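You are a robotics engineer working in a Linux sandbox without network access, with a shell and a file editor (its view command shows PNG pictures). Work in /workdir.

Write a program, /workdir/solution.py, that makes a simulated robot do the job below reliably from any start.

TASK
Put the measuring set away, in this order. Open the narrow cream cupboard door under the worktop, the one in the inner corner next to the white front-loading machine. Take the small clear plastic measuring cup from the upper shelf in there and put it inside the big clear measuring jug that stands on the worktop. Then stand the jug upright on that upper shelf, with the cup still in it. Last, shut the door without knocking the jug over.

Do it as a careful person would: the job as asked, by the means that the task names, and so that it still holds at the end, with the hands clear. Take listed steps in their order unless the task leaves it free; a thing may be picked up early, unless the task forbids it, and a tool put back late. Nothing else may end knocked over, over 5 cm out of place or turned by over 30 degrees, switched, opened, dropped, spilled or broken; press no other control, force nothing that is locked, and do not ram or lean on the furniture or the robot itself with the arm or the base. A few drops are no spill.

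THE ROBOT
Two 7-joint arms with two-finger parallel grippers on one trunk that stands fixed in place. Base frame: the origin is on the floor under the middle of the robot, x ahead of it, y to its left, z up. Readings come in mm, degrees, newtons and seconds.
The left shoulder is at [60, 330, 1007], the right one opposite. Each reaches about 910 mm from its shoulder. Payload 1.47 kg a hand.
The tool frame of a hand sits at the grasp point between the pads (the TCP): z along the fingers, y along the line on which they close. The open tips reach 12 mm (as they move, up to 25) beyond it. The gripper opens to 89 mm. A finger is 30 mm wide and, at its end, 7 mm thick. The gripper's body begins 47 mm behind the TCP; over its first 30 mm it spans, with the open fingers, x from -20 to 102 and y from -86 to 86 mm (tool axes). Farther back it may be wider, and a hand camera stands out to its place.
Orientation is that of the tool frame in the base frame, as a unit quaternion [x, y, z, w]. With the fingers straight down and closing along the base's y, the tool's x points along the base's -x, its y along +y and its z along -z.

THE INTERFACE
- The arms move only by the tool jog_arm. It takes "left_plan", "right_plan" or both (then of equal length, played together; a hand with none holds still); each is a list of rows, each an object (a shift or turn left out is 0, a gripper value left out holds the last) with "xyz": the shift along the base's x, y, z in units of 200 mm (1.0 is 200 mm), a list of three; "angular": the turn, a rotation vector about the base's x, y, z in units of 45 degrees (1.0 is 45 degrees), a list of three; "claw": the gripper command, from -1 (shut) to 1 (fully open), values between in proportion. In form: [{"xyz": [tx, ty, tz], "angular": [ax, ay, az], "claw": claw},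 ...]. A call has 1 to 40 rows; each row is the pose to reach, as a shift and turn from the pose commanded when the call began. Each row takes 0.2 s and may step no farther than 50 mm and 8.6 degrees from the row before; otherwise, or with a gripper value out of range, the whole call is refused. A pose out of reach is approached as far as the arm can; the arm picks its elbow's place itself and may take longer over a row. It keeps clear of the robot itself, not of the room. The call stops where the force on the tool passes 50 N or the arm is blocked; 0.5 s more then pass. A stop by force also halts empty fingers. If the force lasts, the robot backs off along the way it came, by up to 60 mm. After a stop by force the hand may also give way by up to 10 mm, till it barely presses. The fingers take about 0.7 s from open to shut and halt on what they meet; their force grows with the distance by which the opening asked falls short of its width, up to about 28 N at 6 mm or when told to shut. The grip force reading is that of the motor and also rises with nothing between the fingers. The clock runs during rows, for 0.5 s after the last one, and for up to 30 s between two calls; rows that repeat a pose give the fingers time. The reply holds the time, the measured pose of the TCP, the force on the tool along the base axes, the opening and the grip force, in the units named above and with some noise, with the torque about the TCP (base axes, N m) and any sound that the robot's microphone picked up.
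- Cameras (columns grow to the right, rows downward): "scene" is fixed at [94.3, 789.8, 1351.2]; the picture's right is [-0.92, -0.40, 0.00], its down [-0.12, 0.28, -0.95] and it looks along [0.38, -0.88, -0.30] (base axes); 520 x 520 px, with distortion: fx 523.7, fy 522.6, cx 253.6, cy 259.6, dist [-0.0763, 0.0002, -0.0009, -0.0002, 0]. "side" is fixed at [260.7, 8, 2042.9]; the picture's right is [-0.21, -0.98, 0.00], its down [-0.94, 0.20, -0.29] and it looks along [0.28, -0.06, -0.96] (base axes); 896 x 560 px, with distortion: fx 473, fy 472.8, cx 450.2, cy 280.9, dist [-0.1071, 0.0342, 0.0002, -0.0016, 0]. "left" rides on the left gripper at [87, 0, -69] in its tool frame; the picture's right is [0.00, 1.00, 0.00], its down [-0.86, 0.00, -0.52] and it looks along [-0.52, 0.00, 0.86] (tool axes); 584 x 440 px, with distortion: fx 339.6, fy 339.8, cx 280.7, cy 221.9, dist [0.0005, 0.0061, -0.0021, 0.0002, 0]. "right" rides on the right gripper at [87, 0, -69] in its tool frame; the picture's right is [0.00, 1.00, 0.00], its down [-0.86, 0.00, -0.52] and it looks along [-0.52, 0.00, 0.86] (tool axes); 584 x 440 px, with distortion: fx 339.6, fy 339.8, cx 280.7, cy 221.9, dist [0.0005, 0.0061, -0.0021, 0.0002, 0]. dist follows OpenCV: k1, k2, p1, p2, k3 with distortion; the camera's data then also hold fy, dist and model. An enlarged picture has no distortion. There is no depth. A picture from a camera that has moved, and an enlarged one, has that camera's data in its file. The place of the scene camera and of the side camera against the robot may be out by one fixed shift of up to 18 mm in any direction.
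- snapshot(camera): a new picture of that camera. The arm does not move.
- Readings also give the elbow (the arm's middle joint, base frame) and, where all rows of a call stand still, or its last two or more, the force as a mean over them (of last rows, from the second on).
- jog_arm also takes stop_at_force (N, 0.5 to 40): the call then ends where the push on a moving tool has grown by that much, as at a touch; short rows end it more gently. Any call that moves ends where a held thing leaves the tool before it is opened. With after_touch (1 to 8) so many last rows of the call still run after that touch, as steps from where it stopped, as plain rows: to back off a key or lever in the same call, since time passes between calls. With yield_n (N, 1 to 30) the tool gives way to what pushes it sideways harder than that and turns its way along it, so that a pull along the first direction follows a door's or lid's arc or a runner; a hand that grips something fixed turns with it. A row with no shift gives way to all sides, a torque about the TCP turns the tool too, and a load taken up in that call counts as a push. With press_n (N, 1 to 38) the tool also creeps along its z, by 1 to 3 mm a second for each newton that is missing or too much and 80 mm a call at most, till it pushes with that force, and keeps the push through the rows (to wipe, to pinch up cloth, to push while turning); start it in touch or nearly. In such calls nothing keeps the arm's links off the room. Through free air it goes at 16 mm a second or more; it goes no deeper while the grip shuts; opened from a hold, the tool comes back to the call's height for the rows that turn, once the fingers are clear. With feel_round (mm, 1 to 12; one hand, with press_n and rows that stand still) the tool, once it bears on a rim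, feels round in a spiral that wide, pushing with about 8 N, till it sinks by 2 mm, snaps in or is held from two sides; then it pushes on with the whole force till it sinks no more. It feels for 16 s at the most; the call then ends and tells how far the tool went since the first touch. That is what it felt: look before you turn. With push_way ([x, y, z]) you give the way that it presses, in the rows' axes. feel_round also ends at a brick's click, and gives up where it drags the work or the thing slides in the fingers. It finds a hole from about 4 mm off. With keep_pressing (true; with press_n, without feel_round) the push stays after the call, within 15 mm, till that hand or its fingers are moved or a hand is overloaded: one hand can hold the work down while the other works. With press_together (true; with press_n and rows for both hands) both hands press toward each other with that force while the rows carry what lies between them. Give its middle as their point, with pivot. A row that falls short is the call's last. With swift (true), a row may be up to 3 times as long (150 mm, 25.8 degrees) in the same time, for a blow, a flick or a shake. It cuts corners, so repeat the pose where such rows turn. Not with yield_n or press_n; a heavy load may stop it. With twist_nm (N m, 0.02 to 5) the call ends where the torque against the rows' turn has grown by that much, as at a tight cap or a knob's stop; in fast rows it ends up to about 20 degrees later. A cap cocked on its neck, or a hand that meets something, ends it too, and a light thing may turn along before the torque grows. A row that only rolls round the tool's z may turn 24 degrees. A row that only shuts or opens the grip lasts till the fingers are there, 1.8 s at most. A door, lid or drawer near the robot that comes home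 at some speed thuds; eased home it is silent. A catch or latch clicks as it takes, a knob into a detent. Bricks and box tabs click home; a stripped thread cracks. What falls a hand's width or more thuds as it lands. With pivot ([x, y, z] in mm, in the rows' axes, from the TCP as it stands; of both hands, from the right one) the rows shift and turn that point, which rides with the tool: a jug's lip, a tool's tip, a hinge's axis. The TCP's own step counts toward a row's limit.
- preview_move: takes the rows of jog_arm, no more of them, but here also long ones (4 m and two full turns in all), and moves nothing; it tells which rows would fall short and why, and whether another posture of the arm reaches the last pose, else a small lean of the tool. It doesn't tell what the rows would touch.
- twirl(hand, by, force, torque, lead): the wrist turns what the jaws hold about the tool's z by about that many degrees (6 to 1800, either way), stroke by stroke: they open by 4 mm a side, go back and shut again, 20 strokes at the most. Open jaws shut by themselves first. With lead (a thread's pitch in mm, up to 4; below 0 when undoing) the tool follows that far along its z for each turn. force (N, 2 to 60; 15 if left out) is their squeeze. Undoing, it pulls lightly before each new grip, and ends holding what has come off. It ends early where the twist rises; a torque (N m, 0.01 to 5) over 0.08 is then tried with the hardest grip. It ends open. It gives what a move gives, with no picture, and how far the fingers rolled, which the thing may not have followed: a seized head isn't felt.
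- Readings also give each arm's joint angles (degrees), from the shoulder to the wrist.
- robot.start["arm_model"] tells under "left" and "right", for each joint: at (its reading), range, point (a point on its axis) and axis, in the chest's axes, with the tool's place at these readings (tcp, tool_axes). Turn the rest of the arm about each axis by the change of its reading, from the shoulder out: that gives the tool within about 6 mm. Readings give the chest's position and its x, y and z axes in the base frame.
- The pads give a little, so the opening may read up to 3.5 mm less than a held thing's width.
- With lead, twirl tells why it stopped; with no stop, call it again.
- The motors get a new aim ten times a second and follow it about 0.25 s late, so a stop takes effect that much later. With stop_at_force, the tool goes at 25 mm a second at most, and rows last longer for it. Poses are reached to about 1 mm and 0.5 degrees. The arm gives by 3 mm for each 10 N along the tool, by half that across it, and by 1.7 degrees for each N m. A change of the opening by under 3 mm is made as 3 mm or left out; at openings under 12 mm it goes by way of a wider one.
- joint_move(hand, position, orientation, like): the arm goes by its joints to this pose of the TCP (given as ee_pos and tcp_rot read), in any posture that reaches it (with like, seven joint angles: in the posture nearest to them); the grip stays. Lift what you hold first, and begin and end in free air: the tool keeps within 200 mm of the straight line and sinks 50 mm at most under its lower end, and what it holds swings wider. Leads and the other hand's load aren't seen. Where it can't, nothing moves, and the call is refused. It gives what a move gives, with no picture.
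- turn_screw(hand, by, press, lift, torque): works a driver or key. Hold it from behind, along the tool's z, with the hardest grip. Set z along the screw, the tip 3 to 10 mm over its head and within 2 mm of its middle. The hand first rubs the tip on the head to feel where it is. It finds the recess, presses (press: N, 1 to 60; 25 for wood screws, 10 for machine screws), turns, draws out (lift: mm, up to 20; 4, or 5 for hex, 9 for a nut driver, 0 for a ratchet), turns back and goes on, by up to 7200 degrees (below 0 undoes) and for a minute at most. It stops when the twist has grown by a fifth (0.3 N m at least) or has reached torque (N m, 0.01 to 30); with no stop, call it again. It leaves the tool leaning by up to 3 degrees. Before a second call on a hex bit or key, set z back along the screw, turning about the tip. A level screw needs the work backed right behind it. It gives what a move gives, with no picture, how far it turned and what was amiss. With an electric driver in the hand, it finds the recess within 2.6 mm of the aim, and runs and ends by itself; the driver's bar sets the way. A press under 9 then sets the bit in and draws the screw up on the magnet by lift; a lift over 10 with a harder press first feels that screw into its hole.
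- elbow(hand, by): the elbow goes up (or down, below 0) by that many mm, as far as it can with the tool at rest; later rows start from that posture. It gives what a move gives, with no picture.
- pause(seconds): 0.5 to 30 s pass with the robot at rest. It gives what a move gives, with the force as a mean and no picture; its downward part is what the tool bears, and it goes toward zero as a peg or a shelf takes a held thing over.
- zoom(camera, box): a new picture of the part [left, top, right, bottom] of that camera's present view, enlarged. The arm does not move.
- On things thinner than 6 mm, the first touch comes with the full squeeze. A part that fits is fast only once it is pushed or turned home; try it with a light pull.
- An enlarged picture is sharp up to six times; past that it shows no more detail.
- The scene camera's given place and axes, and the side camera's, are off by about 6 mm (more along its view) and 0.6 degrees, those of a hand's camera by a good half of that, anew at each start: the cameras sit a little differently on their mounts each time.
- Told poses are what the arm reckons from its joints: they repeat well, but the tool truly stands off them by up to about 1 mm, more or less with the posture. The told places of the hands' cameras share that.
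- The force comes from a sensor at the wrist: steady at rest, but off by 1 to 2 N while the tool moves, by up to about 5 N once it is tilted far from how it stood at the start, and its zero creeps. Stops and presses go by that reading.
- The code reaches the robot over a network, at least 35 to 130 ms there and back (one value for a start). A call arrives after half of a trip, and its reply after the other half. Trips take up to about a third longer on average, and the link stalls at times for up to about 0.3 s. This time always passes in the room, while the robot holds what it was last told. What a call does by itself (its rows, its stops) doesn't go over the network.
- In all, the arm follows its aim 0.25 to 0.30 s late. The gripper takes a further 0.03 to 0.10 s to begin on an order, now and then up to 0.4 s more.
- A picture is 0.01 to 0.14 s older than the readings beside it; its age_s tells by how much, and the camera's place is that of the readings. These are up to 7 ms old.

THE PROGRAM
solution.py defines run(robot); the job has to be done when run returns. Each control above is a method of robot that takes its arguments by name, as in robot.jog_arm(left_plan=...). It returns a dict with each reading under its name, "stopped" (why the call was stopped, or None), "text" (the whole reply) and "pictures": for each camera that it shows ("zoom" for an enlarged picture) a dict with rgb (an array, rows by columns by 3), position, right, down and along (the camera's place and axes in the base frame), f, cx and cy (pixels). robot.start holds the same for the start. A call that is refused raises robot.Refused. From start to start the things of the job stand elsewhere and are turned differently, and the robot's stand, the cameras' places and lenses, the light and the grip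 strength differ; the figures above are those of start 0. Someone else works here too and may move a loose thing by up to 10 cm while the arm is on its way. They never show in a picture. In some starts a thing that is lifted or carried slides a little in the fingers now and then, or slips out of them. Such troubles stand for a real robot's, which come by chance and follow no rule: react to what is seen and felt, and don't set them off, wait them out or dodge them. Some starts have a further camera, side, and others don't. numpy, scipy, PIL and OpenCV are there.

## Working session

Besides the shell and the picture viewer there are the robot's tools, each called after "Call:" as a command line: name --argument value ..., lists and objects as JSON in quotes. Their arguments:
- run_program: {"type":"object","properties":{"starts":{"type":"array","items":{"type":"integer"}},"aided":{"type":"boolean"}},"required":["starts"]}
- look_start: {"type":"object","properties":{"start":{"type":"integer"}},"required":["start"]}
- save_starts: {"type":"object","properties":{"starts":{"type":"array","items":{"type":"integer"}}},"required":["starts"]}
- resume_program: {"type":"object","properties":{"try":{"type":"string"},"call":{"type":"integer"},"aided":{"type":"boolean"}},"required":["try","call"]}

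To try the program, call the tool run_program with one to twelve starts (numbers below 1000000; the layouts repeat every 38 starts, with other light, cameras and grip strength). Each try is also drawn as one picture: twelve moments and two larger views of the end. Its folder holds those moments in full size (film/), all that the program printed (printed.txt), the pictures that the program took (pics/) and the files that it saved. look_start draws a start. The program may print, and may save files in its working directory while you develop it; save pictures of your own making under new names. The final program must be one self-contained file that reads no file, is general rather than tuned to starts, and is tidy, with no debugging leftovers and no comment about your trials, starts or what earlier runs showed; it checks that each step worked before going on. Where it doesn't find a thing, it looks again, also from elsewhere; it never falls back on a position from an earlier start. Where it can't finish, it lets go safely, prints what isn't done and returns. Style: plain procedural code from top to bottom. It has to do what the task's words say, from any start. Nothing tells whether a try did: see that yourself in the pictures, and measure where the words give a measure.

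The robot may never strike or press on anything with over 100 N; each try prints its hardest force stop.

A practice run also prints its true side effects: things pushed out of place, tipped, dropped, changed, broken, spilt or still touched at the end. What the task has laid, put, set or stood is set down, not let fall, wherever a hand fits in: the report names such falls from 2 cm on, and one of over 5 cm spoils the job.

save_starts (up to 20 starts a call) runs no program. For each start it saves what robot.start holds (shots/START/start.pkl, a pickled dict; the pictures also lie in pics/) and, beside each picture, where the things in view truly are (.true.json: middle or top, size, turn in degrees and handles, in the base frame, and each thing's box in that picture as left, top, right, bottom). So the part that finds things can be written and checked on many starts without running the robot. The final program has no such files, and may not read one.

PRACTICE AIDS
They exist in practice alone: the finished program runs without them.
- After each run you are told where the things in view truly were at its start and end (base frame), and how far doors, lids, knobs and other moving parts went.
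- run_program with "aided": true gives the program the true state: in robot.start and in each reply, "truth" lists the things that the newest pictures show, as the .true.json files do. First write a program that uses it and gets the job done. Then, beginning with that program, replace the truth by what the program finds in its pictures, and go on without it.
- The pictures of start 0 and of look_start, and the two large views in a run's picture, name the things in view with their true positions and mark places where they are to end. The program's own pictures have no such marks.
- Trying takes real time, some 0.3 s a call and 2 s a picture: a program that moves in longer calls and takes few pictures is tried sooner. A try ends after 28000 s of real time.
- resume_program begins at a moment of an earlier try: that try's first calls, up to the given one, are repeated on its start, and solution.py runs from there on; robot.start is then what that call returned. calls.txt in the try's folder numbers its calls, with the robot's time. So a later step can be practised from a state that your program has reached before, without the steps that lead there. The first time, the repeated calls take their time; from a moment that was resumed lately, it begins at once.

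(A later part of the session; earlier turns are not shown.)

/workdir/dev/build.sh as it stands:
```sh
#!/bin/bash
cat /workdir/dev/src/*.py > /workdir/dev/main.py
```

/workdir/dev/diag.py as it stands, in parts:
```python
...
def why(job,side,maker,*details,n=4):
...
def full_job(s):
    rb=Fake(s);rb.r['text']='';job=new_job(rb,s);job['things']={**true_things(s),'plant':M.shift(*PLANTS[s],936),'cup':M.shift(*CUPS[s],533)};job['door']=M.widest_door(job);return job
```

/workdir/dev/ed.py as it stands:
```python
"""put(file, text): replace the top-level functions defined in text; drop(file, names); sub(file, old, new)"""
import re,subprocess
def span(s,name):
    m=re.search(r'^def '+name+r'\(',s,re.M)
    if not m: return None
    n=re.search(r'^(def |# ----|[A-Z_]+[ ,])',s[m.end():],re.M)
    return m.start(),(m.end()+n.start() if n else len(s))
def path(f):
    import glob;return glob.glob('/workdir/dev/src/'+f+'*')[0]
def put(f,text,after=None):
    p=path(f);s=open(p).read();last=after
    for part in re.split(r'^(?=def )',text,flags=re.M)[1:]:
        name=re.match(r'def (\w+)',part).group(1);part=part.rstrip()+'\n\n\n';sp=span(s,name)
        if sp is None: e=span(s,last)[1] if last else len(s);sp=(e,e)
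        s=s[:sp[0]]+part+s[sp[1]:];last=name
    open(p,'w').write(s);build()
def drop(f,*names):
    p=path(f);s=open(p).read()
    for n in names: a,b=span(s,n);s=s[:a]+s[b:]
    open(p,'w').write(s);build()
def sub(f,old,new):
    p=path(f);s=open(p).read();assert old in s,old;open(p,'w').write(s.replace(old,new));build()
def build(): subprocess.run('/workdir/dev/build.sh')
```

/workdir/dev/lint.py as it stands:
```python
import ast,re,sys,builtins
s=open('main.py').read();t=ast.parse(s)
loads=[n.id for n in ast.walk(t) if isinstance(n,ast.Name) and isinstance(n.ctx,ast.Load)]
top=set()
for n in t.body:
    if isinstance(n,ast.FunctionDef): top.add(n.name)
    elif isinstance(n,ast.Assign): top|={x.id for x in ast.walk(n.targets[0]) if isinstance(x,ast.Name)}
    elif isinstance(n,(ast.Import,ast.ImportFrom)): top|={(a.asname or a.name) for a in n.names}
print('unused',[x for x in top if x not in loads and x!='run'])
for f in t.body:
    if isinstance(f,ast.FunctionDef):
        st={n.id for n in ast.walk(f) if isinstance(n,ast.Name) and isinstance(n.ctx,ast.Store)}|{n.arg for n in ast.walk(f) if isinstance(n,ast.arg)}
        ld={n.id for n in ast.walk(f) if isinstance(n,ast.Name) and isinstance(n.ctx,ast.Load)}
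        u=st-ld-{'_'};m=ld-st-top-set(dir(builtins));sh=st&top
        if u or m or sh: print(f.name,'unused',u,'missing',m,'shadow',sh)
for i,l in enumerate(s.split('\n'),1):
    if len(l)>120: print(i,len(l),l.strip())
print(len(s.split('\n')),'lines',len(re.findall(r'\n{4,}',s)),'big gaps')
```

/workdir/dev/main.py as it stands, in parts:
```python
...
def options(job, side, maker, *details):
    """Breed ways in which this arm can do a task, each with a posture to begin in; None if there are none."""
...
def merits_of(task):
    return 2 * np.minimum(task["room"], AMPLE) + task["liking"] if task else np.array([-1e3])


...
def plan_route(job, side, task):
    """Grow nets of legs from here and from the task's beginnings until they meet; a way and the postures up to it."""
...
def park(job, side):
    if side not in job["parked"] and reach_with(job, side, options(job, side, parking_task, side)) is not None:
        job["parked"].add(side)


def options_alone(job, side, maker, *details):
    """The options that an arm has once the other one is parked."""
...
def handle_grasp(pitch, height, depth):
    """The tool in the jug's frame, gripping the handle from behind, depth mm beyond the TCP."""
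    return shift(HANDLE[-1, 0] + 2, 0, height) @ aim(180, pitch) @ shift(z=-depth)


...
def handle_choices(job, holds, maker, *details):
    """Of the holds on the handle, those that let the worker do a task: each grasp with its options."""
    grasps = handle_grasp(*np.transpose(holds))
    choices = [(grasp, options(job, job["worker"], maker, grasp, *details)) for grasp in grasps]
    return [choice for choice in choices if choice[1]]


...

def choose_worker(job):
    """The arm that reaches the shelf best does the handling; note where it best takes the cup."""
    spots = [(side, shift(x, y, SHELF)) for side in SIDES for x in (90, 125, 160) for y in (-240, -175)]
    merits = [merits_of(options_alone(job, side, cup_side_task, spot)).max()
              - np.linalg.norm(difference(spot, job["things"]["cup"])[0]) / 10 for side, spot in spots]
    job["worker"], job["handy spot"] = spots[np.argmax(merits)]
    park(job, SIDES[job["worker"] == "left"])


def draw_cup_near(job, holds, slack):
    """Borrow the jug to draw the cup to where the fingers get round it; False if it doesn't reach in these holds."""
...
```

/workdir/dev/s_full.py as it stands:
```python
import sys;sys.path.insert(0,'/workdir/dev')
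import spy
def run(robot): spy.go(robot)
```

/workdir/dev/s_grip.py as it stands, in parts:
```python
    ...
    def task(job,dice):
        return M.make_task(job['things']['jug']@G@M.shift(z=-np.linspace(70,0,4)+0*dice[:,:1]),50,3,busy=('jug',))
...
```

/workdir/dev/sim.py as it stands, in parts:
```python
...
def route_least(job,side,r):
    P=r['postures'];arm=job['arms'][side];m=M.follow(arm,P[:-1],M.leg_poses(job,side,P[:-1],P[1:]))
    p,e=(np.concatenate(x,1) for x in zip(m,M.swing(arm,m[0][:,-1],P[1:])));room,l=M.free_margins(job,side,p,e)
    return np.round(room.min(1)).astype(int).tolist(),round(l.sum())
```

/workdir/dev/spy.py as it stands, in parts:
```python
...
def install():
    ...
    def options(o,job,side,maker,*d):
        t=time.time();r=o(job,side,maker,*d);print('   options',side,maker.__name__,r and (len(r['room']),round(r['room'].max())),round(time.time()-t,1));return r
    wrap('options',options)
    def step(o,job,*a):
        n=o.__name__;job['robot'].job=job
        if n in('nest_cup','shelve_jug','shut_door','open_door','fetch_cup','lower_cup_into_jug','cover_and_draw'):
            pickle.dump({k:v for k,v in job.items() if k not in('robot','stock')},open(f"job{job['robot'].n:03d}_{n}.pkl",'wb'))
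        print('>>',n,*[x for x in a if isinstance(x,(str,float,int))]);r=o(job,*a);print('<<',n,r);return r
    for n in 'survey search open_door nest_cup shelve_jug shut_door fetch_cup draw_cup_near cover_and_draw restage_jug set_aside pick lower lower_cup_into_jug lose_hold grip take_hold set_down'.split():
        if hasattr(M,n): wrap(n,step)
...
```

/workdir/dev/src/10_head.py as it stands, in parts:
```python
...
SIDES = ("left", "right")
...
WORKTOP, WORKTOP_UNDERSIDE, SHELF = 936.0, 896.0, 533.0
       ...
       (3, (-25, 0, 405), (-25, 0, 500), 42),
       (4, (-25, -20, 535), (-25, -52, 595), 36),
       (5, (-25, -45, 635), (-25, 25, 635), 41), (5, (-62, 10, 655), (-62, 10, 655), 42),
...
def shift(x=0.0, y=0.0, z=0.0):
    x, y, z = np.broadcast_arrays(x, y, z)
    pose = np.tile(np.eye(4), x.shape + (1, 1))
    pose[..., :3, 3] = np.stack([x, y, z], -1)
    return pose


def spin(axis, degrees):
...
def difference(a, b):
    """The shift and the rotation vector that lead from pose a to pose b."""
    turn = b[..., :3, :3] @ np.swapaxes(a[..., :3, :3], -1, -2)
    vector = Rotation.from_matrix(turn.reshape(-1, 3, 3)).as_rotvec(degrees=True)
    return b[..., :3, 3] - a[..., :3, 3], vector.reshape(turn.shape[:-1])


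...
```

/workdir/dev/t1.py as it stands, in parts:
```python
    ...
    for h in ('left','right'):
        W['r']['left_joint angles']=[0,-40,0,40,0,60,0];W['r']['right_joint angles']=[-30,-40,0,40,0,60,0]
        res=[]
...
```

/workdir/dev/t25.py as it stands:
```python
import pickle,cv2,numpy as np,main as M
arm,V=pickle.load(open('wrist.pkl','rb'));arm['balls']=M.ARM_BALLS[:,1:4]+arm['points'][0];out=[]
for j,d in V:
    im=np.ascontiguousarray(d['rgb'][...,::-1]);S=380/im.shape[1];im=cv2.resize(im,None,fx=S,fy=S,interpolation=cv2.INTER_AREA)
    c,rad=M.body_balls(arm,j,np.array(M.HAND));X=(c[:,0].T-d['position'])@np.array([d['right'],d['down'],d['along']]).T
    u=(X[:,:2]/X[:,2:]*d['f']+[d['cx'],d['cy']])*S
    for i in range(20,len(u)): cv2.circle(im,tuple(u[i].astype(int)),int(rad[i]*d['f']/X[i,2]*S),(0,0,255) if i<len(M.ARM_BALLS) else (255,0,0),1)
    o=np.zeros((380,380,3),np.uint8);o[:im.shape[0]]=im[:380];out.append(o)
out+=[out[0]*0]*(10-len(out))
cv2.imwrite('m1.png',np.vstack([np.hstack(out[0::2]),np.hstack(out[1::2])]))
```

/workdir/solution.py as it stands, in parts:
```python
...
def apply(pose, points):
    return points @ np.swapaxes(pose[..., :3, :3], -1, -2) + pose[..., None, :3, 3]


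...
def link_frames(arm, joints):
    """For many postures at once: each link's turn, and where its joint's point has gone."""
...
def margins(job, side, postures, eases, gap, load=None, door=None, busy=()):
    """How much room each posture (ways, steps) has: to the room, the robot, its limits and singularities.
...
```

View /workdir/dev/m1.png

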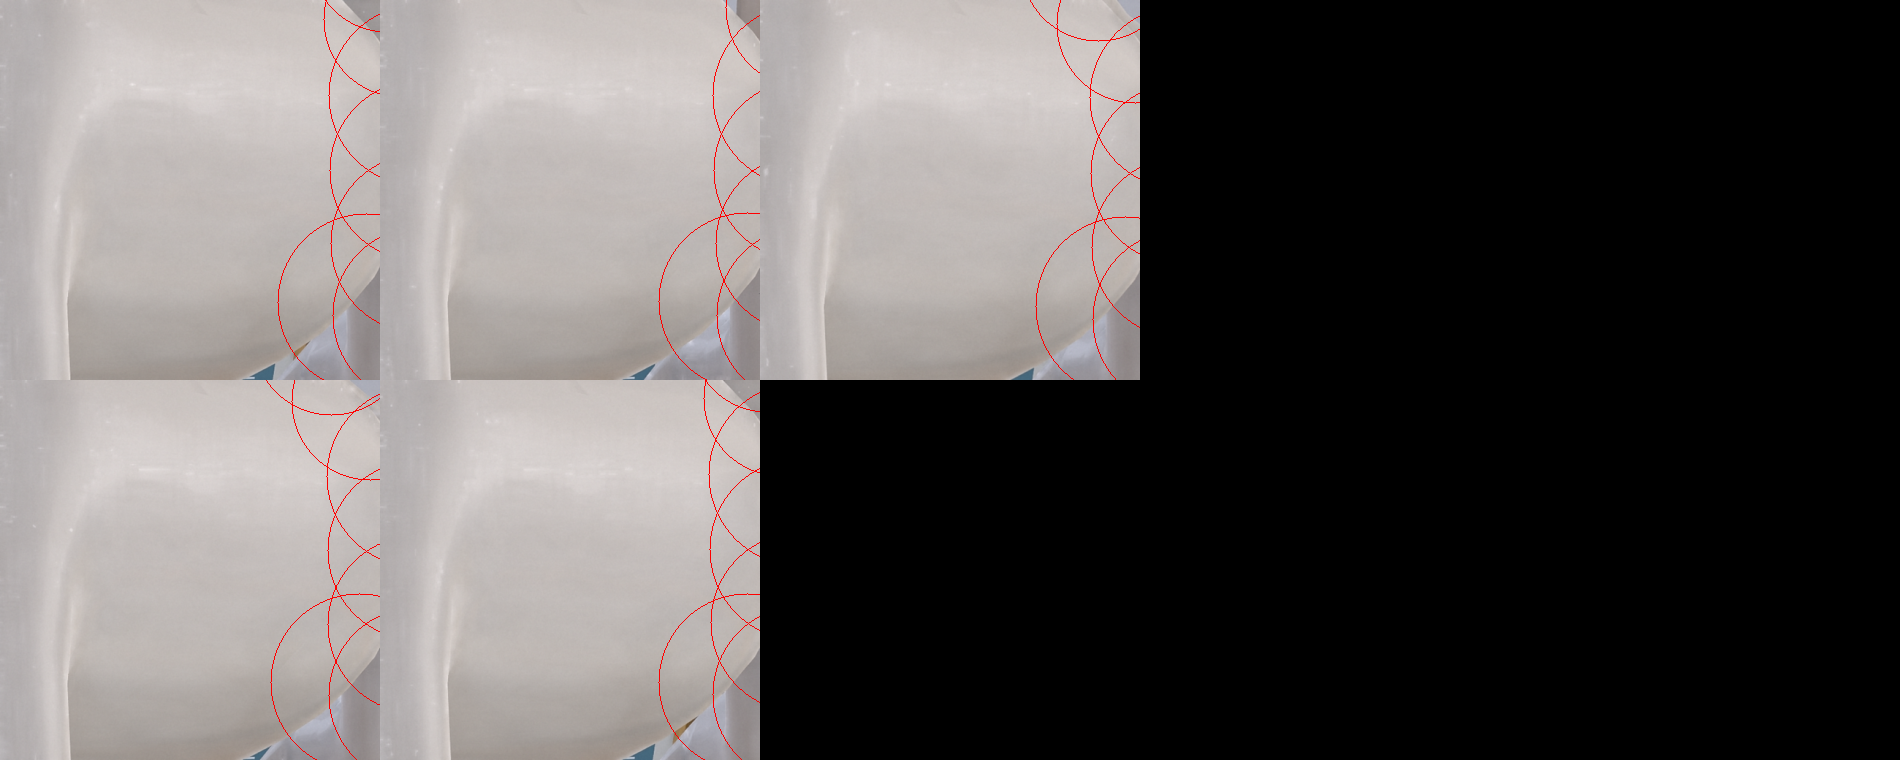

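```bash
cd /workdir; cmp solution.py dev/main.py && echo same
```

```text
same
```

```bash
cd /workdir/dev; cat > t26.py <<'E'
from diag import *
job=full_job(29);job['door']=0.;st=pickle.load(open('/workdir/shots/29/start.pkl','rb')) if 0 else None
Q=np.array([[20,25,0,95,0,0,0],[20,25,0,95,60,0,0],[20,25,0,95,120,0,0],[20,25,0,95,165,20,0],[20,25,0,95,-60,40,0]],float)
print(M.margins(job,'left',Q[None],np.ones((1,5)),89));print(M.apply(job['room'],M.link_frames(job['arms']['left'],Q)[1][5].reshape(-1,3)))
E
python3 t26.py; cd ..; sed -e "s/right'\]$/left']/; s/hand='right'/hand='left'/; s/right_joint/left_joint/; s/for q in .*/for q in [[20,25,0,95,0,20,0],[20,25,0,95,60,20,0],[20,25,0,95,120,20,0],[20,25,0,95,165,20,0],[20,25,0,95,-60,40,0]]:/" runs/039_start67/solution.py > solution.py; cat solution.py | cut -c1-150
```

```text
[[127.36401367  62.21148682  -2.02660084  18.          -7.03979492]]
[[ 536.24068591  156.69870149 1146.34972472]
 [ 536.24068591  156.69870149 1146.34972472]
 [ 536.24068591  156.69870149 1146.34972472]
 [ 536.24068591  156.69870149 1146.34972472]
 [ 536.24068591  156.69870149 1146.34972472]]
import sys;sys.path.insert(0,'/workdir/dev')
import pickle,cv2,numpy as np,main as M
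def run(robot):
    job={'robot':robot,'start':robot.start,'reading':robot.start};M.set_room(job,np.eye(4));V=[]
    arm=job['arms']['left']
    for q in [[20,25,0,95,0,20,0],[20,25,0,95,60,20,0],[20,25,0,95,120,20,0],[20,25,0,95,165,20,0],[20,25,0,95,-60,40,0]]:
        T=M.forward(arm,np.array([q],float))[0][0]
        try: r=robot.joint_move(hand='left',position=T[:3,3].tolist(),orientation=M.Rotation.from_matrix(T[:3,:3]).as_quat().tolist(),like=q)
        except Exception as e: print(e);continue
        j=np.array([r['left_joint angles']]);p=M.link_frames(arm,j)[1][5];print(j)
        for cam in ('side','scene'):
            d=robot.start['pictures'][cam];X=np.array([d['right'],d['down'],d['along']])@(p-d['position']);u=X[:2]/X[2]*d['f']+[d['cx'],d['cy']];h=190
            try: z=robot.zoom(camera=cam,box=[max(int(v),0) for v in (u[0]-h,u[1]-h,min(u[0]+h,d["rgb"].shape[1]),min(u[1]+h,d["rgb"].shape[0]))])['pi
            except Exception as e: print(e)
    pickle.dump((arm,V),open('/workdir/dev/wrist.pkl','wb'))
```

```bash
cd /workdir; sed -i "s/for q in .*/for q in [[20,15,0,95,0,20,0],[20,15,0,95,-50,0,0],[20,15,0,95,-100,0,0],[20,15,0,95,-50,20,0],[20,15,0,95,50,10,0]]:/" solution.py; sed -i "s/M.ARM_BALLS\[:,1:4\]+/M.ARM_BALLS[:,1:4]*[1,-1,1]+/" dev/t25.py
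```

```text
(no output)
```

Call:
run_program --starts '[67]' --aided true

```text
start 67: the program ran to its end; ended at 12 s after 15 calls; force stops 0; side effects: none; picture: runs/040_start67/film.png
truly, at the start (base frame, mm): corner cupboard door middle [640.0, -84.0, 530.0], turned to 0.0 degrees (shut 0.0, open 72.0); measuring jug middle [653.0, -185.0, 1008.0], turned -62.0 degrees
truly, at the end (base frame, mm): corner cupboard door middle [640.0, -84.0, 530.0], turned to 0.0 degrees (shut 0.0, open 72.0); measuring jug middle [653.0, -185.0, 1008.0], turned -62.0 degrees; tumble dryer start button middle [697.0, 126.0, 762.0], slid to -0.0 (shut 0.0, open 2.0); tumble dryer power button middle [655.0, 168.0, 762.0], slid to -0.0 (shut 0.0, open 2.0); kettle switch middle [994.0, 402.0, 974.0], turned to 0.0 degrees (shut 0.0, open 14.0)
truly, parts that move: corner cupboard door turns from 0 (shut) to 72 (open) degrees: 0 at the start, 0 to 0 on the way, 0 at the end; tumble dryer start button slides from 0 (shut) to 2 (open) mm: -0 at the start, -0 to -0 on the way, -0 at the end; tumble dryer power button slides from 0 (shut) to 2 (open) mm: -0 at the start, -0 to -0 on the way, -0 at the end; kettle switch turns from 0 (shut) to 14 (open) degrees: 0 at the start, 0 to 0 on the way, 0 at the end; tumble dryer programme dial turns from 0 (shut) to 300 (open) degrees: -0 at the start, -0 to -0 on the way, -0 at the end
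[[20.  15.  -0.1 95.   0.7 20.  -0.7]]
[[ 20.4  15.   -0.4  95.1 -48.8   0.   -1.1]]
[[ 21.1  15.   -1.4  95.3 -98.   -0.4  -1.8]]
[[ 16.6  15.1   4.   94.8 -51.8  20.8   1.1]]
[[18.9 15.   1.3 95.  49.6  9.9  0.5]]
```

```bash
cd /workdir/dev; cp main.py ../solution.py; python3 t25.py
```

```text
(no output)
```

View /workdir/dev/m1.png

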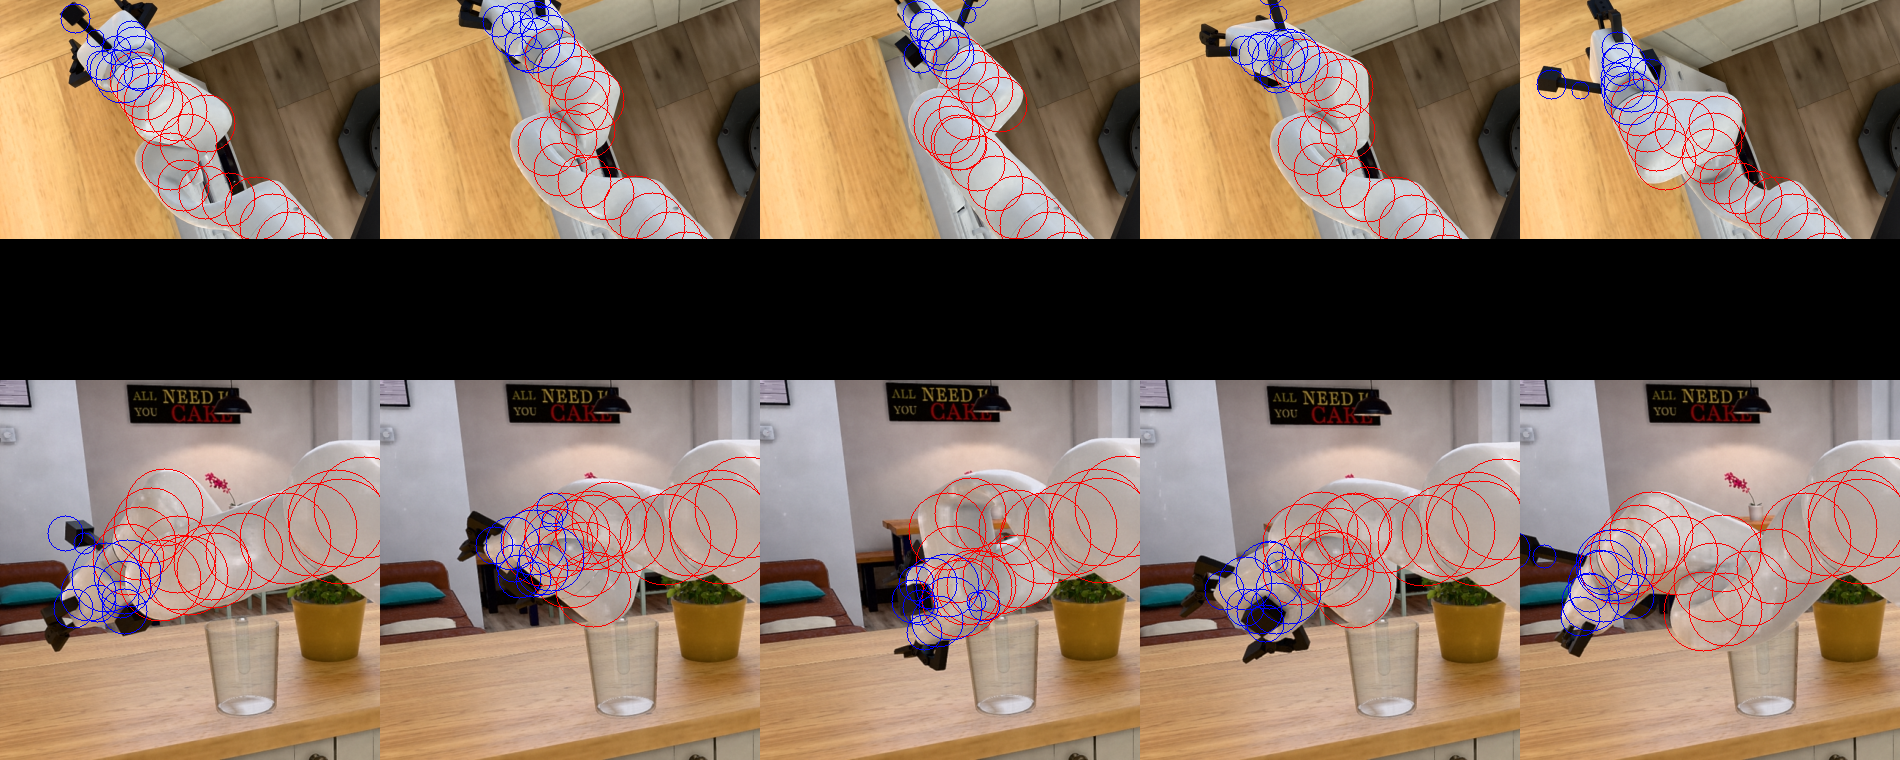

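```bash
cd /workdir/dev; python3 - <<'E'
from ed import *
sub('10','(4, (-25, -20, 535), (-25, -52, 595), 36)','(4, (-25, -28, 535), (-25, -58, 597), 36)')
put('70','''
def choose_worker(job):
    """The arm that has most room at the shelf does the handling; note where it best takes the cup."""
    spots = [shift(x, y, SHELF) for x in (90, 125, 160) for y in (-240, -175)]
    tasks = {side: [options_alone(job, side, cup_side_task, spot) for spot in spots] for side in SIDES}
    side = max(SIDES, key=lambda side: sum(task["room"].max() for task in tasks[side] if task))
    far = np.linalg.norm(difference(np.array(spots), job["things"]["cup"])[0], axis=1)
    job["worker"], job["handy spot"] = side, spots[np.argmax([merits_of(t).max() for t in tasks[side]] - far / 10)]
    park(job, SIDES[side == "left"])
''')
E
python3 lint.py | tail -2
(timeout 570 python3 t20.py 13 9 29 2 19 22 12 > o1.txt & timeout 570 python3 t20.py 26 64 51 1 4 11 14 > o2.txt; wait); cat o1.txt o2.txt
```

```text
worked unused set() missing {'refusal'} shadow set()
1719 lines 0 big gaps
13 True 339 79  cover [38, 38, 42]|lRJ 164/-94>0/0 cover [39, 39, 40]|Ljug |Lcup |Lcup  shelf [30, 30, 30]|Ljug 
9 False 6 41  cover [] cover []
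29 True 176 37 |Rcup |Rcup  shelf [30, 30, 30]|rRJ 147/-151>8/0|Rjug 
2 True 253 84  cover [] cover [11, 23]|Rjug |Rcup |Rcup  shelf [30, 30, 30]|Rjug 
19 True 272 99  cover [] cover [14]|Rjug |Rcup |Rcup  shelf [30, 30, 30]|Rjug 
22 True 150 30 |Rcup |Rcup  shelf [30, 30, 30]|Rjug 
12 True 274 73  cover [23, 29, 34]|rRJ 146/40>0/-0 cover [21, 27, 32]|Rjug |Rcup |Rcup  shelf [30, 30, 30]|Rjug 
26 True 254 183 |Lcup |lRJ 48/48>0/-0|Lcup  shelf [30, 30, 30]XXXX|Ljug XXXXXXX|Ljug 
64 True 159 59 |Lcup |lRJ 66/52>0/-0|Lcup  shelf [30, 30, 30]X|Ljug 
51 True 358 85  cover [49, 49, 41]|lRJ 157/-99>0/0 cover [49, 52, 41]|Ljug |Lcup |Lcup  shelf [30, 30, 30]|Ljug 
1 True 156 32 |Rcup |Rcup  shelf [30, 30, 30]|Rjug 
4 True 150 36 |Rcup |Rcup  shelf [30, 30, 30]|Rjug 
11 True 289 66  cover [34, 35, 35]|rRJ 146/106>98/0 cover [35, 35, 35]|Rjug |Rcup |Rcup  shelf [30, 30, 30]|Rjug 
14 True 248 50  cover [41, 39, 35]|Rjug |Rcup |Rcup  shelf [30, 30, 30]|Rjug 
```

```bash
cd /workdir/dev; cat > t27.py <<'E'
from diag import *
import sys
np.set_printoptions(precision=0,suppress=True,linewidth=200)
job=full_job(26);job['worker']=None;job['holder']=None;job['random']=np.random.default_rng(int(sys.argv[1]))
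M.choose_worker(job);side=job['worker'];del job['things']['cup'];print(job['door'])
job['things']['jug']=M.shift(150,-40,936)@M.spin('z',-145)
ch=M.handle_choices(job,M.SHELVING_HOLDS,M.shelf_task)
for g,t in ch:
    kinds=(t['begins'][:,4:]>0)@[1,2,4]
    for k in set(kinds):
        i=np.flatnonzero(kinds==k);b=i[np.argmax(t['room'][i])];print('  kind',k,len(i),round(t['room'][b]),t['begins'][b],t['ways'][b,0,:3,3])
    tk=M.options(job,side,M.jug_task,g)
    if not tk: print('no take');continue
    kinds=(tk['begins'][:,4:]>0)@[1,2,4]
    for k in set(kinds):
        i=np.flatnonzero(kinds==k);b=i[np.argmax(tk['room'][i])]
        h={**job,'held':('jug',g),'travel gap':20,'things':{'plant':job['things']['plant']},'reading':{**job['reading'],side+'_joint angles':tk['begins'][b]},'trodden':{side:[job['start'][side+'_joint angles']]}}
        r=M.plan_route(h,side,t)
        print(' take',k,len(i),round(tk['room'][b]),tk['begins'][b],r and route_least(h,side,r), r and r['postures'][-1],flush=True)
E
(timeout 500 python3 t27.py 0 > o1.txt & timeout 500 python3 t20.py 102 140 178 216 254 > o2.txt; wait); cat o1.txt o2.txt
```

```text
60.0
  kind 0 21 29 [ 109.  104.  -59.  126. -118.  -10. -119.] [ -30. -218.  664.]
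  kind 1 25 26 [ 58.  71.  -7. 109. 112. -64.  -3.] [ -63. -275.  702.]
  kind 2 223 30 [  61.   55.  -26.  141. -126.   57. -157.] [ -21. -223.  661.]
  kind 5 200 30 [ 44.  71.   3. 111. 101. -72.   2.] [ -55. -245.  697.]
  kind 6 76 28 [-78. -72. 132. 136. -33.  26. 151.] [ -72. -273.  671.]
  kind 7 4 17 [-79. -80. 131. 124.   3.  43. 126.] [ -72. -270.  663.]
 take 0 31 35 [ -75.  -48.   61.  127. -159.  -14. -159.] None None
 take 1 166 36 [ 13.  -6.   8. 139.  83. -52. -50.] ([31, 52, 62, 49, 43, 32, 32, 21, 20, 22, 15, 26], 3393) [ 51.  69.  -9. 122.  91. -61.  11.]
 take 3 53 36 [  98.   97. -110.  146.   98.   39.  -22.] ([50, 43, 43, 32, 40, 54, 34, 37, 51, 53, 40, 40, 35, 20, 18], 3183) [ 93.  71. -44. 126. -20.  40. 143.]
 take 4 83 36 [ 117.   50. -129.  154.  -35.   -6.   73.] ([36, 36, 45, 47, 35, 45, 45, 18, 30, 30], 1986) [102.  72. -48. 136. -33.  26. 151.]
 take 5 81 36 [-63. -50.  61. 156.  12.  -7.  35.] ([38, 34, 34, 34, 39, 14, 37, 34], 2949) [-78. -72. 132. 136. -33.  26. 151.]
 take 6 126 36 [  76.  -59.  -52.  149. -114.   83.   98.] ([53, 47, 36, 28, 45], 1826) [102.  72. -48. 136. -33.  26. 151.]
  kind 0 1 11 [ 112.   87.  -67.  123. -134.  -29. -111.] [ -96. -311.  700.]
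  kind 1 55 30 [ 30.  58.  14. 122.  94. -67.  -0.] [ -53. -242.  706.]
  kind 2 107 30 [  65.   46.  -38.  145. -142.   38. -152.] [ -46. -204.  673.]
  kind 3 3 21 [107.  76. -52. 143. 160.   3. -48.] [ -82. -190.  732.]
  kind 4 25 30 [-87. -83. 126. 153.  -3. -28. 110.] [ -29. -205.  682.]
  kind 5 316 30 [-93. -78. 135. 150.  20. -22.  90.] [ -31. -190.  672.]
 take 1 93 33 [108. -36. -71. 121.  88. -78. -79.] ([38, 52, 44, 18, 34, 35, 31], 2013) [ 95.  67. -45. 133. 142. -15. -30.]
 take 3 132 33 [  95.   80. -118.  139.   77.   47.  -18.] None None
 take 4 37 33 [-103.  -63.   55.  120. -109.  -52.  153.] None None
 take 6 225 33 [-118.   43.  134.  138.  -87.   64.   88.] ([46, 65, 79, 39, 31, 25, 42, 28, 25, 32, 21, 38], 4373) [-87. -83. 126. 153.  -3. -28. 110.]
 take 7 103 33 [ 113.   52. -120.  143.   42.   20.    3.] None None
  kind 1 113 30 [-82. -61. 134. 136. 135.  -0. -35.] [ -74. -290.  694.]
  kind 3 202 30 [-75. -64. 131. 143. 156.   8. -57.] [-106. -270.  685.]
  kind 4 100 30 [ 84.  67. -63. 153. -28. -38. 100.] [ -25. -256.  704.]
  kind 5 177 30 [ 55.  44. -19. 152.  37. -39.  31.] [ -41. -275.  693.]
 take 1 123 37 [ -65.   30.   98.   98.  112.  -75. -103.] ([29, 43, 37, 54], 1195) [-84. -56. 133. 141. 142.  -3. -42.]
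 take 3 97 37 [-110.  -92.   48.  123.   82.   88.  -21.] ([57, 43, 29, 62, 71, 74, 53, 46, 49, 38, 10, 32, 30], 3346) [-94. -58. 122. 153. -17. -25.  94.]
 take 4 66 37 [  55.   62. -123.   98. -110.  -77.  158.] None None
 take 6 174 37 [-11. -22.   7. 129. -27.  40.  47.] None None
 take 7 133 37 [ 115.   38. -129.  129.   21.   39.   13.] ([28, 32, 36, 31, 26, 25, 25, 29], 1996) [ 90.  57. -59. 153. -18. -20.  98.]
102 True 170 45 |Lcup |lRJ 87/49>0/0|Lcup  shelf [30, 30, 30]|Ljug 
140 True 214 60 |Lcup |lRJ 66/46>0/0|Lcup  shelf [30, 30, 30]|Ljug 
178 True 192 63 |Lcup |lRJ 50/51>0/-0|Lcup  shelf [30, 30, 30]XX|Ljug 
216 True 187 53 |Lcup |lRJ 38/48>0/0|Lcup  shelf [30, 30, 30]XXX|Ljug 
254 True 198 52 |Lcup |lRJ 44/48>0/5|Lcup  shelf [30, 30, 30]XXX|Ljug 
```

```bash
cd /workdir/dev; cat cups.py; cat > t28.py <<'E'
from diag import *
import sys
np.set_printoptions(precision=0,suppress=True,linewidth=200)
job=full_job(9);job['worker']=None;job['holder']=None
M.choose_worker(job);print(job['door'],job['things']['cup'][:3,3],job['handy spot'][:3,3],job['base'][:2,3])
job['parked']=set()
for side in M.SIDES:
    print(side,job['arms'][side]['points'][0],np.linalg.norm(job['arms'][side]['points'][0]-job['things']['cup'][:3,3]-[0,0,54]))
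    why(job,side,M.cup_side_task,job['things']['cup'],n=1)
    for h in M.DRAWING_HOLDS+[M.FINGERTIP_HOLD,(-30,44,16),(-45,44,16),(-60,40,10)]:
        print(h,end=' ');why(job,side,M.cover_task,M.handle_grasp(*h),M.LEAST,n=1)
E
python3 t28.py
```

```text
CUPS={0: (211, -133), 1: (211, -175), 2: (296, -218), 3: (255, -108), 4: (148, -123), 5: (296, -106), 6: (315, -308), 7: (293, -89), 8: (293, -308), 9: (349, -306), 10: (379, -219), 11: (119, -50), 12: (328, -281), 13: (293, -120), 14: (340, -244), 15: (209, -319), 16: (337, -127), 17: (222, -315), 18: (351, -224), 19: (388, -310), 20: (200, -194), 21: (97, -105), 22: (194, -205), 23: (308, -306), 24: (110, -163), 25: (265, -124), 26: (163, -87), 27: (331, -130), 28: (242, -124), 29: (100, -252), 30: (244, -260), 31: (291, -166), 32: (281, -328), 33: (152, -153), 34: (139, -171), 35: (291, -100), 36: (210, -84), 37: (166, -278)}
PLANTS={0: (194, -436), 1: (420, -425), 2: (300, -490), 3: (300, -600), 4: (300, -470), 5: (295, -510), 6: (420, -425), 7: (290, -355), 8: (215, -430), 9: (300, -635), 10: (295, -255), 11: (230, -445), 12: (305, -575), 13: (285, -485), 14: (305, -570), 15: (290, -315), 16: (280, -470), 17: (440, -440), 18: (315, -575), 19: (300, -495), 20: (300, -275), 21: (300, -540), 22: (285, -325), 23: (300, -485), 24: (285, -510), 25: (285, -305), 26: (290, -300), 27: (305, -490), 28: (295, -540), 29: (290, -495), 30: (290, -585), 31: (300, -605), 32: (485, -435), 33: (295, -485), 34: (460, -435), 35: (295, -470), 36: (295, -500), 37: (295, -510)}
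70.0 [ 349. -306.  533.] [  90. -240.  533.] [-505. -725.]
left [-696. -450. 1007.] 1135.1301938953
left -296 room=-131@4 trunk=-66@0 other=253@5 self1=215@0 self2=167@5 limit=-235@0 ease=-296@10 ball 50 p [347.0, -307.0, 589.0] z [0.63, 0.28, -0.72] [25, 121, -55, 10, 1, 30, 50]
(25, 75, 10) left -162 room=-464@10 trunk=-88@9 other=146@10 self1=236@9 self2=148@9 limit=-230@10 ease=-1073@9 ball 46 p [237.0, -307.0, 656.0] z [0.96, 0.23, 0.16] [68, 116, 14, -8, -248, 13, 29]
(10, 65, 10) left -150 room=-4@6 trunk=-63@20 other=356@3 self1=274@17 self2=140@0 limit=-137@17 ease=-551@10 ball 39 p [230.0, -289.0, 659.0] z [1.0, 0.01, -0.03] [31, 116, -16, 7, 176, 51, 23]
(-6, 55, 10) left -134 room=-343@12 trunk=-8@19 other=275@20 self1=251@20 self2=105@18 limit=-163@11 ease=-874@10 ball 53 p [210.0, -290.0, 638.0] z [1.0, 0.02, -0.09] [-19, 138, -98, -22, 38, 21, 184]
(-15, 44, 16) left -126 room=-509@9 trunk=111@8 other=159@7 self1=289@0 self2=127@12 limit=-159@5 ease=-788@12 ball 55 p [204.0, -274.0, 648.0] z [0.97, -0.12, -0.22] [57, 92, -38, 38, -168, 39, 36]
(-30, 44, 16) left -126 room=-501@5 trunk=-5@8 other=158@19 self1=303@0 self2=154@0 limit=-92@9 ease=-440@11 ball 46 p [203.0, -278.0, 649.0] z [0.89, -0.08, -0.45] [41, 127, -124, 24, 187, 36, 116]
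(-45, 44, 16) left -134 room=-375@8 trunk=-73@17 other=57@9 self1=239@0 self2=144@0 limit=-195@0 ease=-620@10 ball 46 p [214.0, -293.0, 654.0] z [0.74, 0.03, -0.68] [-155, -84, -145, 52, 33, -20, 110]
(-60, 40, 10) left -142 room=-302@7 trunk=-57@17 other=242@7 self1=257@17 self2=121@0 limit=-166@17 ease=-779@12 ball 57 p [208.0, -286.0, 649.0] z [0.57, -0.01, -0.82] [-150, -78, -171, 56, 3, 9, 160]
right [-229. -916. 1007.] 939.7914843617664
right -147 room=-884@9 trunk=39@9 other=256@0 self1=306@5 self2=167@1 limit=-78@5 ease=-177@9 ball 50 p [347.0, -307.0, 589.0] z [0.75, 0.29, -0.59] [-159, -108, 122, 23, 7, 8, 73]
(25, 75, 10) right -49 room=-59@10 trunk=83@17 other=231@0 self1=353@6 self2=164@20 limit=8@10 ease=-12@10 ball 30 p [250.0, -300.0, 671.0] z [0.99, 0.16, 0.06] [33, 111, -60, 28, -52, 52, -44]
(10, 65, 10) right -41 room=-51@10 trunk=155@20 other=203@20 self1=336@20 self2=176@20 limit=49@10 ease=-29@11 ball 30 p [254.0, -291.0, 686.0] z [0.97, 0.04, -0.23] [27, 98, -27, 30, -67, 52, -57]
(-6, 55, 10) right -32 room=-42@10 trunk=132@10 other=299@0 self1=348@20 self2=110@0 limit=28@10 ease=2@10 ball 29 p [230.0, -297.0, 648.0] z [0.98, 0.09, -0.15] [9, 105, 47, 35, -150, 76, -55]
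(-15, 44, 16) right -24 room=-34@10 trunk=63@0 other=105@0 self1=321@0 self2=179@10 limit=29@10 ease=3@10 ball 30 p [223.0, -290.0, 663.0] z [0.95, 0.01, -0.31] [39, 104, -62, 37, -17, 44, -68]
(-30, 44, 16) right -22 room=-32@10 trunk=105@0 other=126@0 self1=341@0 self2=174@20 limit=22@10 ease=-7@10 ball 27 p [207.0, -286.0, 646.0] z [0.9, -0.01, -0.44] [39, 107, -68, 32, 2, 46, -78]
(-45, 44, 16) right -36 room=-46@10 trunk=151@0 other=164@0 self1=317@0 self2=171@20 limit=69@10 ease=3@10 ball 27 p [212.0, -285.0, 655.0] z [0.74, -0.02, -0.68] [28, 91, -28, 36, -26, 45, -84]
(-60, 40, 10) right -48 room=-58@10 trunk=77@0 other=97@0 self1=325@0 self2=156@20 limit=39@17 ease=-22@18 ball 28 p [222.0, -291.0, 655.0] z [0.54, 0.02, -0.84] [33, 100, -70, 33, 49, 50, -121]
```

```bash
cd /workdir/dev; sed -i "s/ take_hold set_down'/ set_down'/" spy.py; cp s_full.py ../solution.py
```

```text
(no output)
```

Call:
run_program --starts '[51,64,102,58]' --aided true

```text
start 51: the program ran to its end; ended at 743 s after 326 calls; force stops 0; side effects: none; picture: runs/041_start51/film.png
truly, at the start (base frame, mm): corner cupboard door middle [612.0, 343.0, 530.0], turned to 0.0 degrees (shut 0.0, open 72.0); measuring jug middle [662.0, 270.0, 1008.0], turned -62.0 degrees
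truly, at the end (base frame, mm): corner cupboard door middle [612.0, 343.0, 530.0], turned to -0.0 degrees (shut 0.0, open 72.0); egg water measure middle [774.0, 332.0, 575.0], turned -65.0 degrees; measuring jug middle [759.0, 325.0, 605.0], turned -155.0 degrees; top corner cupboard shelf top [920.0, 343.0, 533.0], turned -90.0 degrees
truly, parts that move: corner cupboard door turns from 0 (shut) to 72 (open) degrees: 0 at the start, 0 to 69.4 on the way, -0 at the end; tumble dryer start button slides from 0 (shut) to 2 (open) mm: -0 at the start, -0 to -0 on the way, -0 at the end; tumble dryer power button slides from 0 (shut) to 2 (open) mm: -0 at the start, -0 to -0 on the way, -0 at the end; tumble dryer programme dial turns from 0 (shut) to 300 (open) degrees: -0 at the start, -0 to -0 on the way, -0 at the end; tumble dryer door turns from 0 (shut) to 100 (open) degrees: 0 at the start, 0 to 0 on the way, 0 at the end; dishwasher door turns from 0 (shut) to 88 (open) degrees: -0 at the start, -0 to -0 on the way, -0 at the end

start 64: the program ran to its end; ended at 895 s after 296 calls; force stops 0; side effects: none; picture: runs/041_start64/film.png
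truly, at the start (base frame, mm): corner cupboard door middle [512.0, 343.0, 530.0], turned to 0.0 degrees (shut 0.0, open 72.0); measuring jug middle [670.0, 537.0, 1008.0], turned 170.0 degrees
truly, at the end (base frame, mm): corner cupboard door middle [349.0, 430.0, 530.0], turned to 60.5 degrees (shut 0.0, open 72.0); egg water measure middle [575.0, 323.0, 974.0], turned 16.0 degrees; measuring jug middle [670.0, 537.0, 1008.0], turned 170.0 degrees; potted thyme middle [798.0, 225.0, 1046.0], turned -90.0 degrees
truly, parts that move: corner cupboard door turns from 0 (shut) to 72 (open) degrees: 0 at the start, 0 to 60.5 on the way, 60.5 at the end; tumble dryer power button slides from 0 (shut) to 2 (open) mm: -0 at the start, -0 to -0 on the way, -0 at the end; tumble dryer start button slides from 0 (shut) to 2 (open) mm: -0 at the start, -0 to -0 on the way, -0 at the end; tumble dryer programme dial turns from 0 (shut) to 300 (open) degrees: -0 at the start, -0 to -0 on the way, -0 at the end; dishwasher door turns from 0 (shut) to 88 (open) degrees: -0 at the start, -0 to -0 on the way, -0 at the end; tumble dryer door turns from 0 (shut) to 100 (open) degrees: 0 at the start, 0 to 0 on the way, 0 at the end

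start 102: the program ran to its end; ended at 377 s after 161 calls; force stops 0; side effects: none; picture: runs/041_start102/film.png
truly, at the start (base frame, mm): corner cupboard door middle [512.0, 343.0, 530.0], turned to 0.0 degrees (shut 0.0, open 72.0); measuring jug middle [670.0, 536.0, 1008.0], turned 170.0 degrees
truly, at the end (base frame, mm): corner cupboard door middle [512.0, 343.0, 530.0], turned to -0.0 degrees (shut 0.0, open 72.0); egg water measure middle [677.0, 422.0, 575.0], turned 28.0 degrees; measuring jug middle [641.0, 402.0, 605.0], turned -137.0 degrees; top corner cupboard shelf top [821.0, 343.0, 533.0], turned -90.0 degrees
truly, parts that move: corner cupboard door turns from 0 (shut) to 72 (open) degrees: 0 at the start, 0 to 60 on the way, -0 at the end; tumble dryer programme dial turns from 0 (shut) to 300 (open) degrees: -0 at the start, -0 to -0 on the way, -0 at the end; tumble dryer start button slides from 0 (shut) to 2 (open) mm: -0 at the start, -0 to -0 on the way, -0 at the end; dishwasher door turns from 0 (shut) to 88 (open) degrees: -0 at the start, -0 to -0 on the way, -0 at the end; tumble dryer door turns from 0 (shut) to 100 (open) degrees: 0 at the start, 0 to 0 on the way, 0 at the end; kettle switch turns from 0 (shut) to 14 (open) degrees: 0 at the start, 0 to 0 on the way, 0 at the end; tumble dryer power button slides from 0 (shut) to 2 (open) mm: -0 at the start, -0 to -0 on the way, -0 at the end

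start 58: the program ran to its end; ended at 473 s after 203 calls; force stops 0; side effects: none; picture: runs/041_start58/film.png
truly, at the start (base frame, mm): corner cupboard door middle [604.0, -190.0, 530.0], turned to 0.0 degrees (shut 0.0, open 72.0); measuring jug middle [787.0, -84.0, 1008.0], turned -64.0 degrees
truly, at the end (base frame, mm): corner cupboard door middle [604.0, -190.0, 530.0], turned to -0.0 degrees (shut 0.0, open 72.0); egg water measure middle [728.0, -326.0, 575.0], turned 131.0 degrees; measuring jug middle [716.0, -321.0, 605.0], turned 153.0 degrees; top corner cupboard shelf top [823.0, -408.0, 533.0], turned -135.0 degrees
truly, parts that move: corner cupboard door turns from 0 (shut) to 72 (open) degrees: 0 at the start, 0 to 70.3 on the way, -0 at the end; tumble dryer start button slides from 0 (shut) to 2 (open) mm: -0 at the start, -0 to -0 on the way, -0 at the end; tumble dryer power button slides from 0 (shut) to 2 (open) mm: -0 at the start, -0 to -0 on the way, -0 at the end; tumble dryer programme dial turns from 0 (shut) to 300 (open) degrees: -0 at the start, -0 to -0 on the way, -0 at the end; tumble dryer door turns from 0 (shut) to 100 (open) degrees: 0 at the start, 0 to 0 on the way, 0 at the end; dishwasher door turns from 0 (shut) to 88 (open) degrees: -0 at the start, -0 to -0 on the way, -0 at the end
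```

```bash
cd /workdir/dev; cp main.py ../solution.py; python3 digest.py 041
```

```text
041_start51 Sj OPEN Sc RJ pj !pick Sj pj COV a Sc pc a NEST pc SHELF pj SHUT real 1931 clock 743.0
      [31]cup@533 e[11  2] dy0 q0.44 s1.00 tt0 | [123]jug@936 e[11 -2] dy0 q0.61 s0.71 tt0 | G[258]m12 e4 q0.79 | G[267]m12 e4 q0.64
041_start58 Sj OPEN Sc pc a RJ NEST pc SHELF RJ pj SHUT real 1194 clock 472.6
      refine -3.5 q0.71 | [135]jug@936 e[ 0 -2] dy-6 q0.76 s0.29 tt1 | [158]jug@936 e[-2 -3] dy-2 q0.51 s0.56 tt0
041_start64 Sj OPEN Sc pc a NEST pc LOST Sc NEST pc a NEST pc a NEST pc a NEST pc a NEST pc a NEST pc a NEST pc a NEST pc a NEST pc a NEST pc a NEST pc a NEST pc a !nest_cup real 2900 clock 894.9
      [79]held cup q0.29 | noroute | noroute | noroute | noroute | noroute | noroute | noroute | noroute | noroute | noroute | noroute | noroute | noroute | noroute | noroute | noroute | noroute | noroute | noroute | noroute | noroute | noroute | noroute | noroute | noroute | noroute | noroute | noroute | noroute | noroute | noroute | noroute | noroute | noroute | noroute | noroute | noroute | noroute | noroute | noroute | noroute | noroute | noroute | noroute | noroute | noroute | noroute | noroute | noroute | noroute | noroute | noroute | noroute | noroute | noroute | noroute | noroute | noroute | noroute | noroute | noroute | noroute | noroute | noroute | noroute | noroute | noroute | noroute | noroute | noroute | noroute | noroute | Not done..Not done: put the cup into the jug; stand the jug on the shelf; shut the door
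041_start102 Sj OPEN Sc pc a RJ NEST pc SHELF pj SHUT real 959 clock 376.9
```

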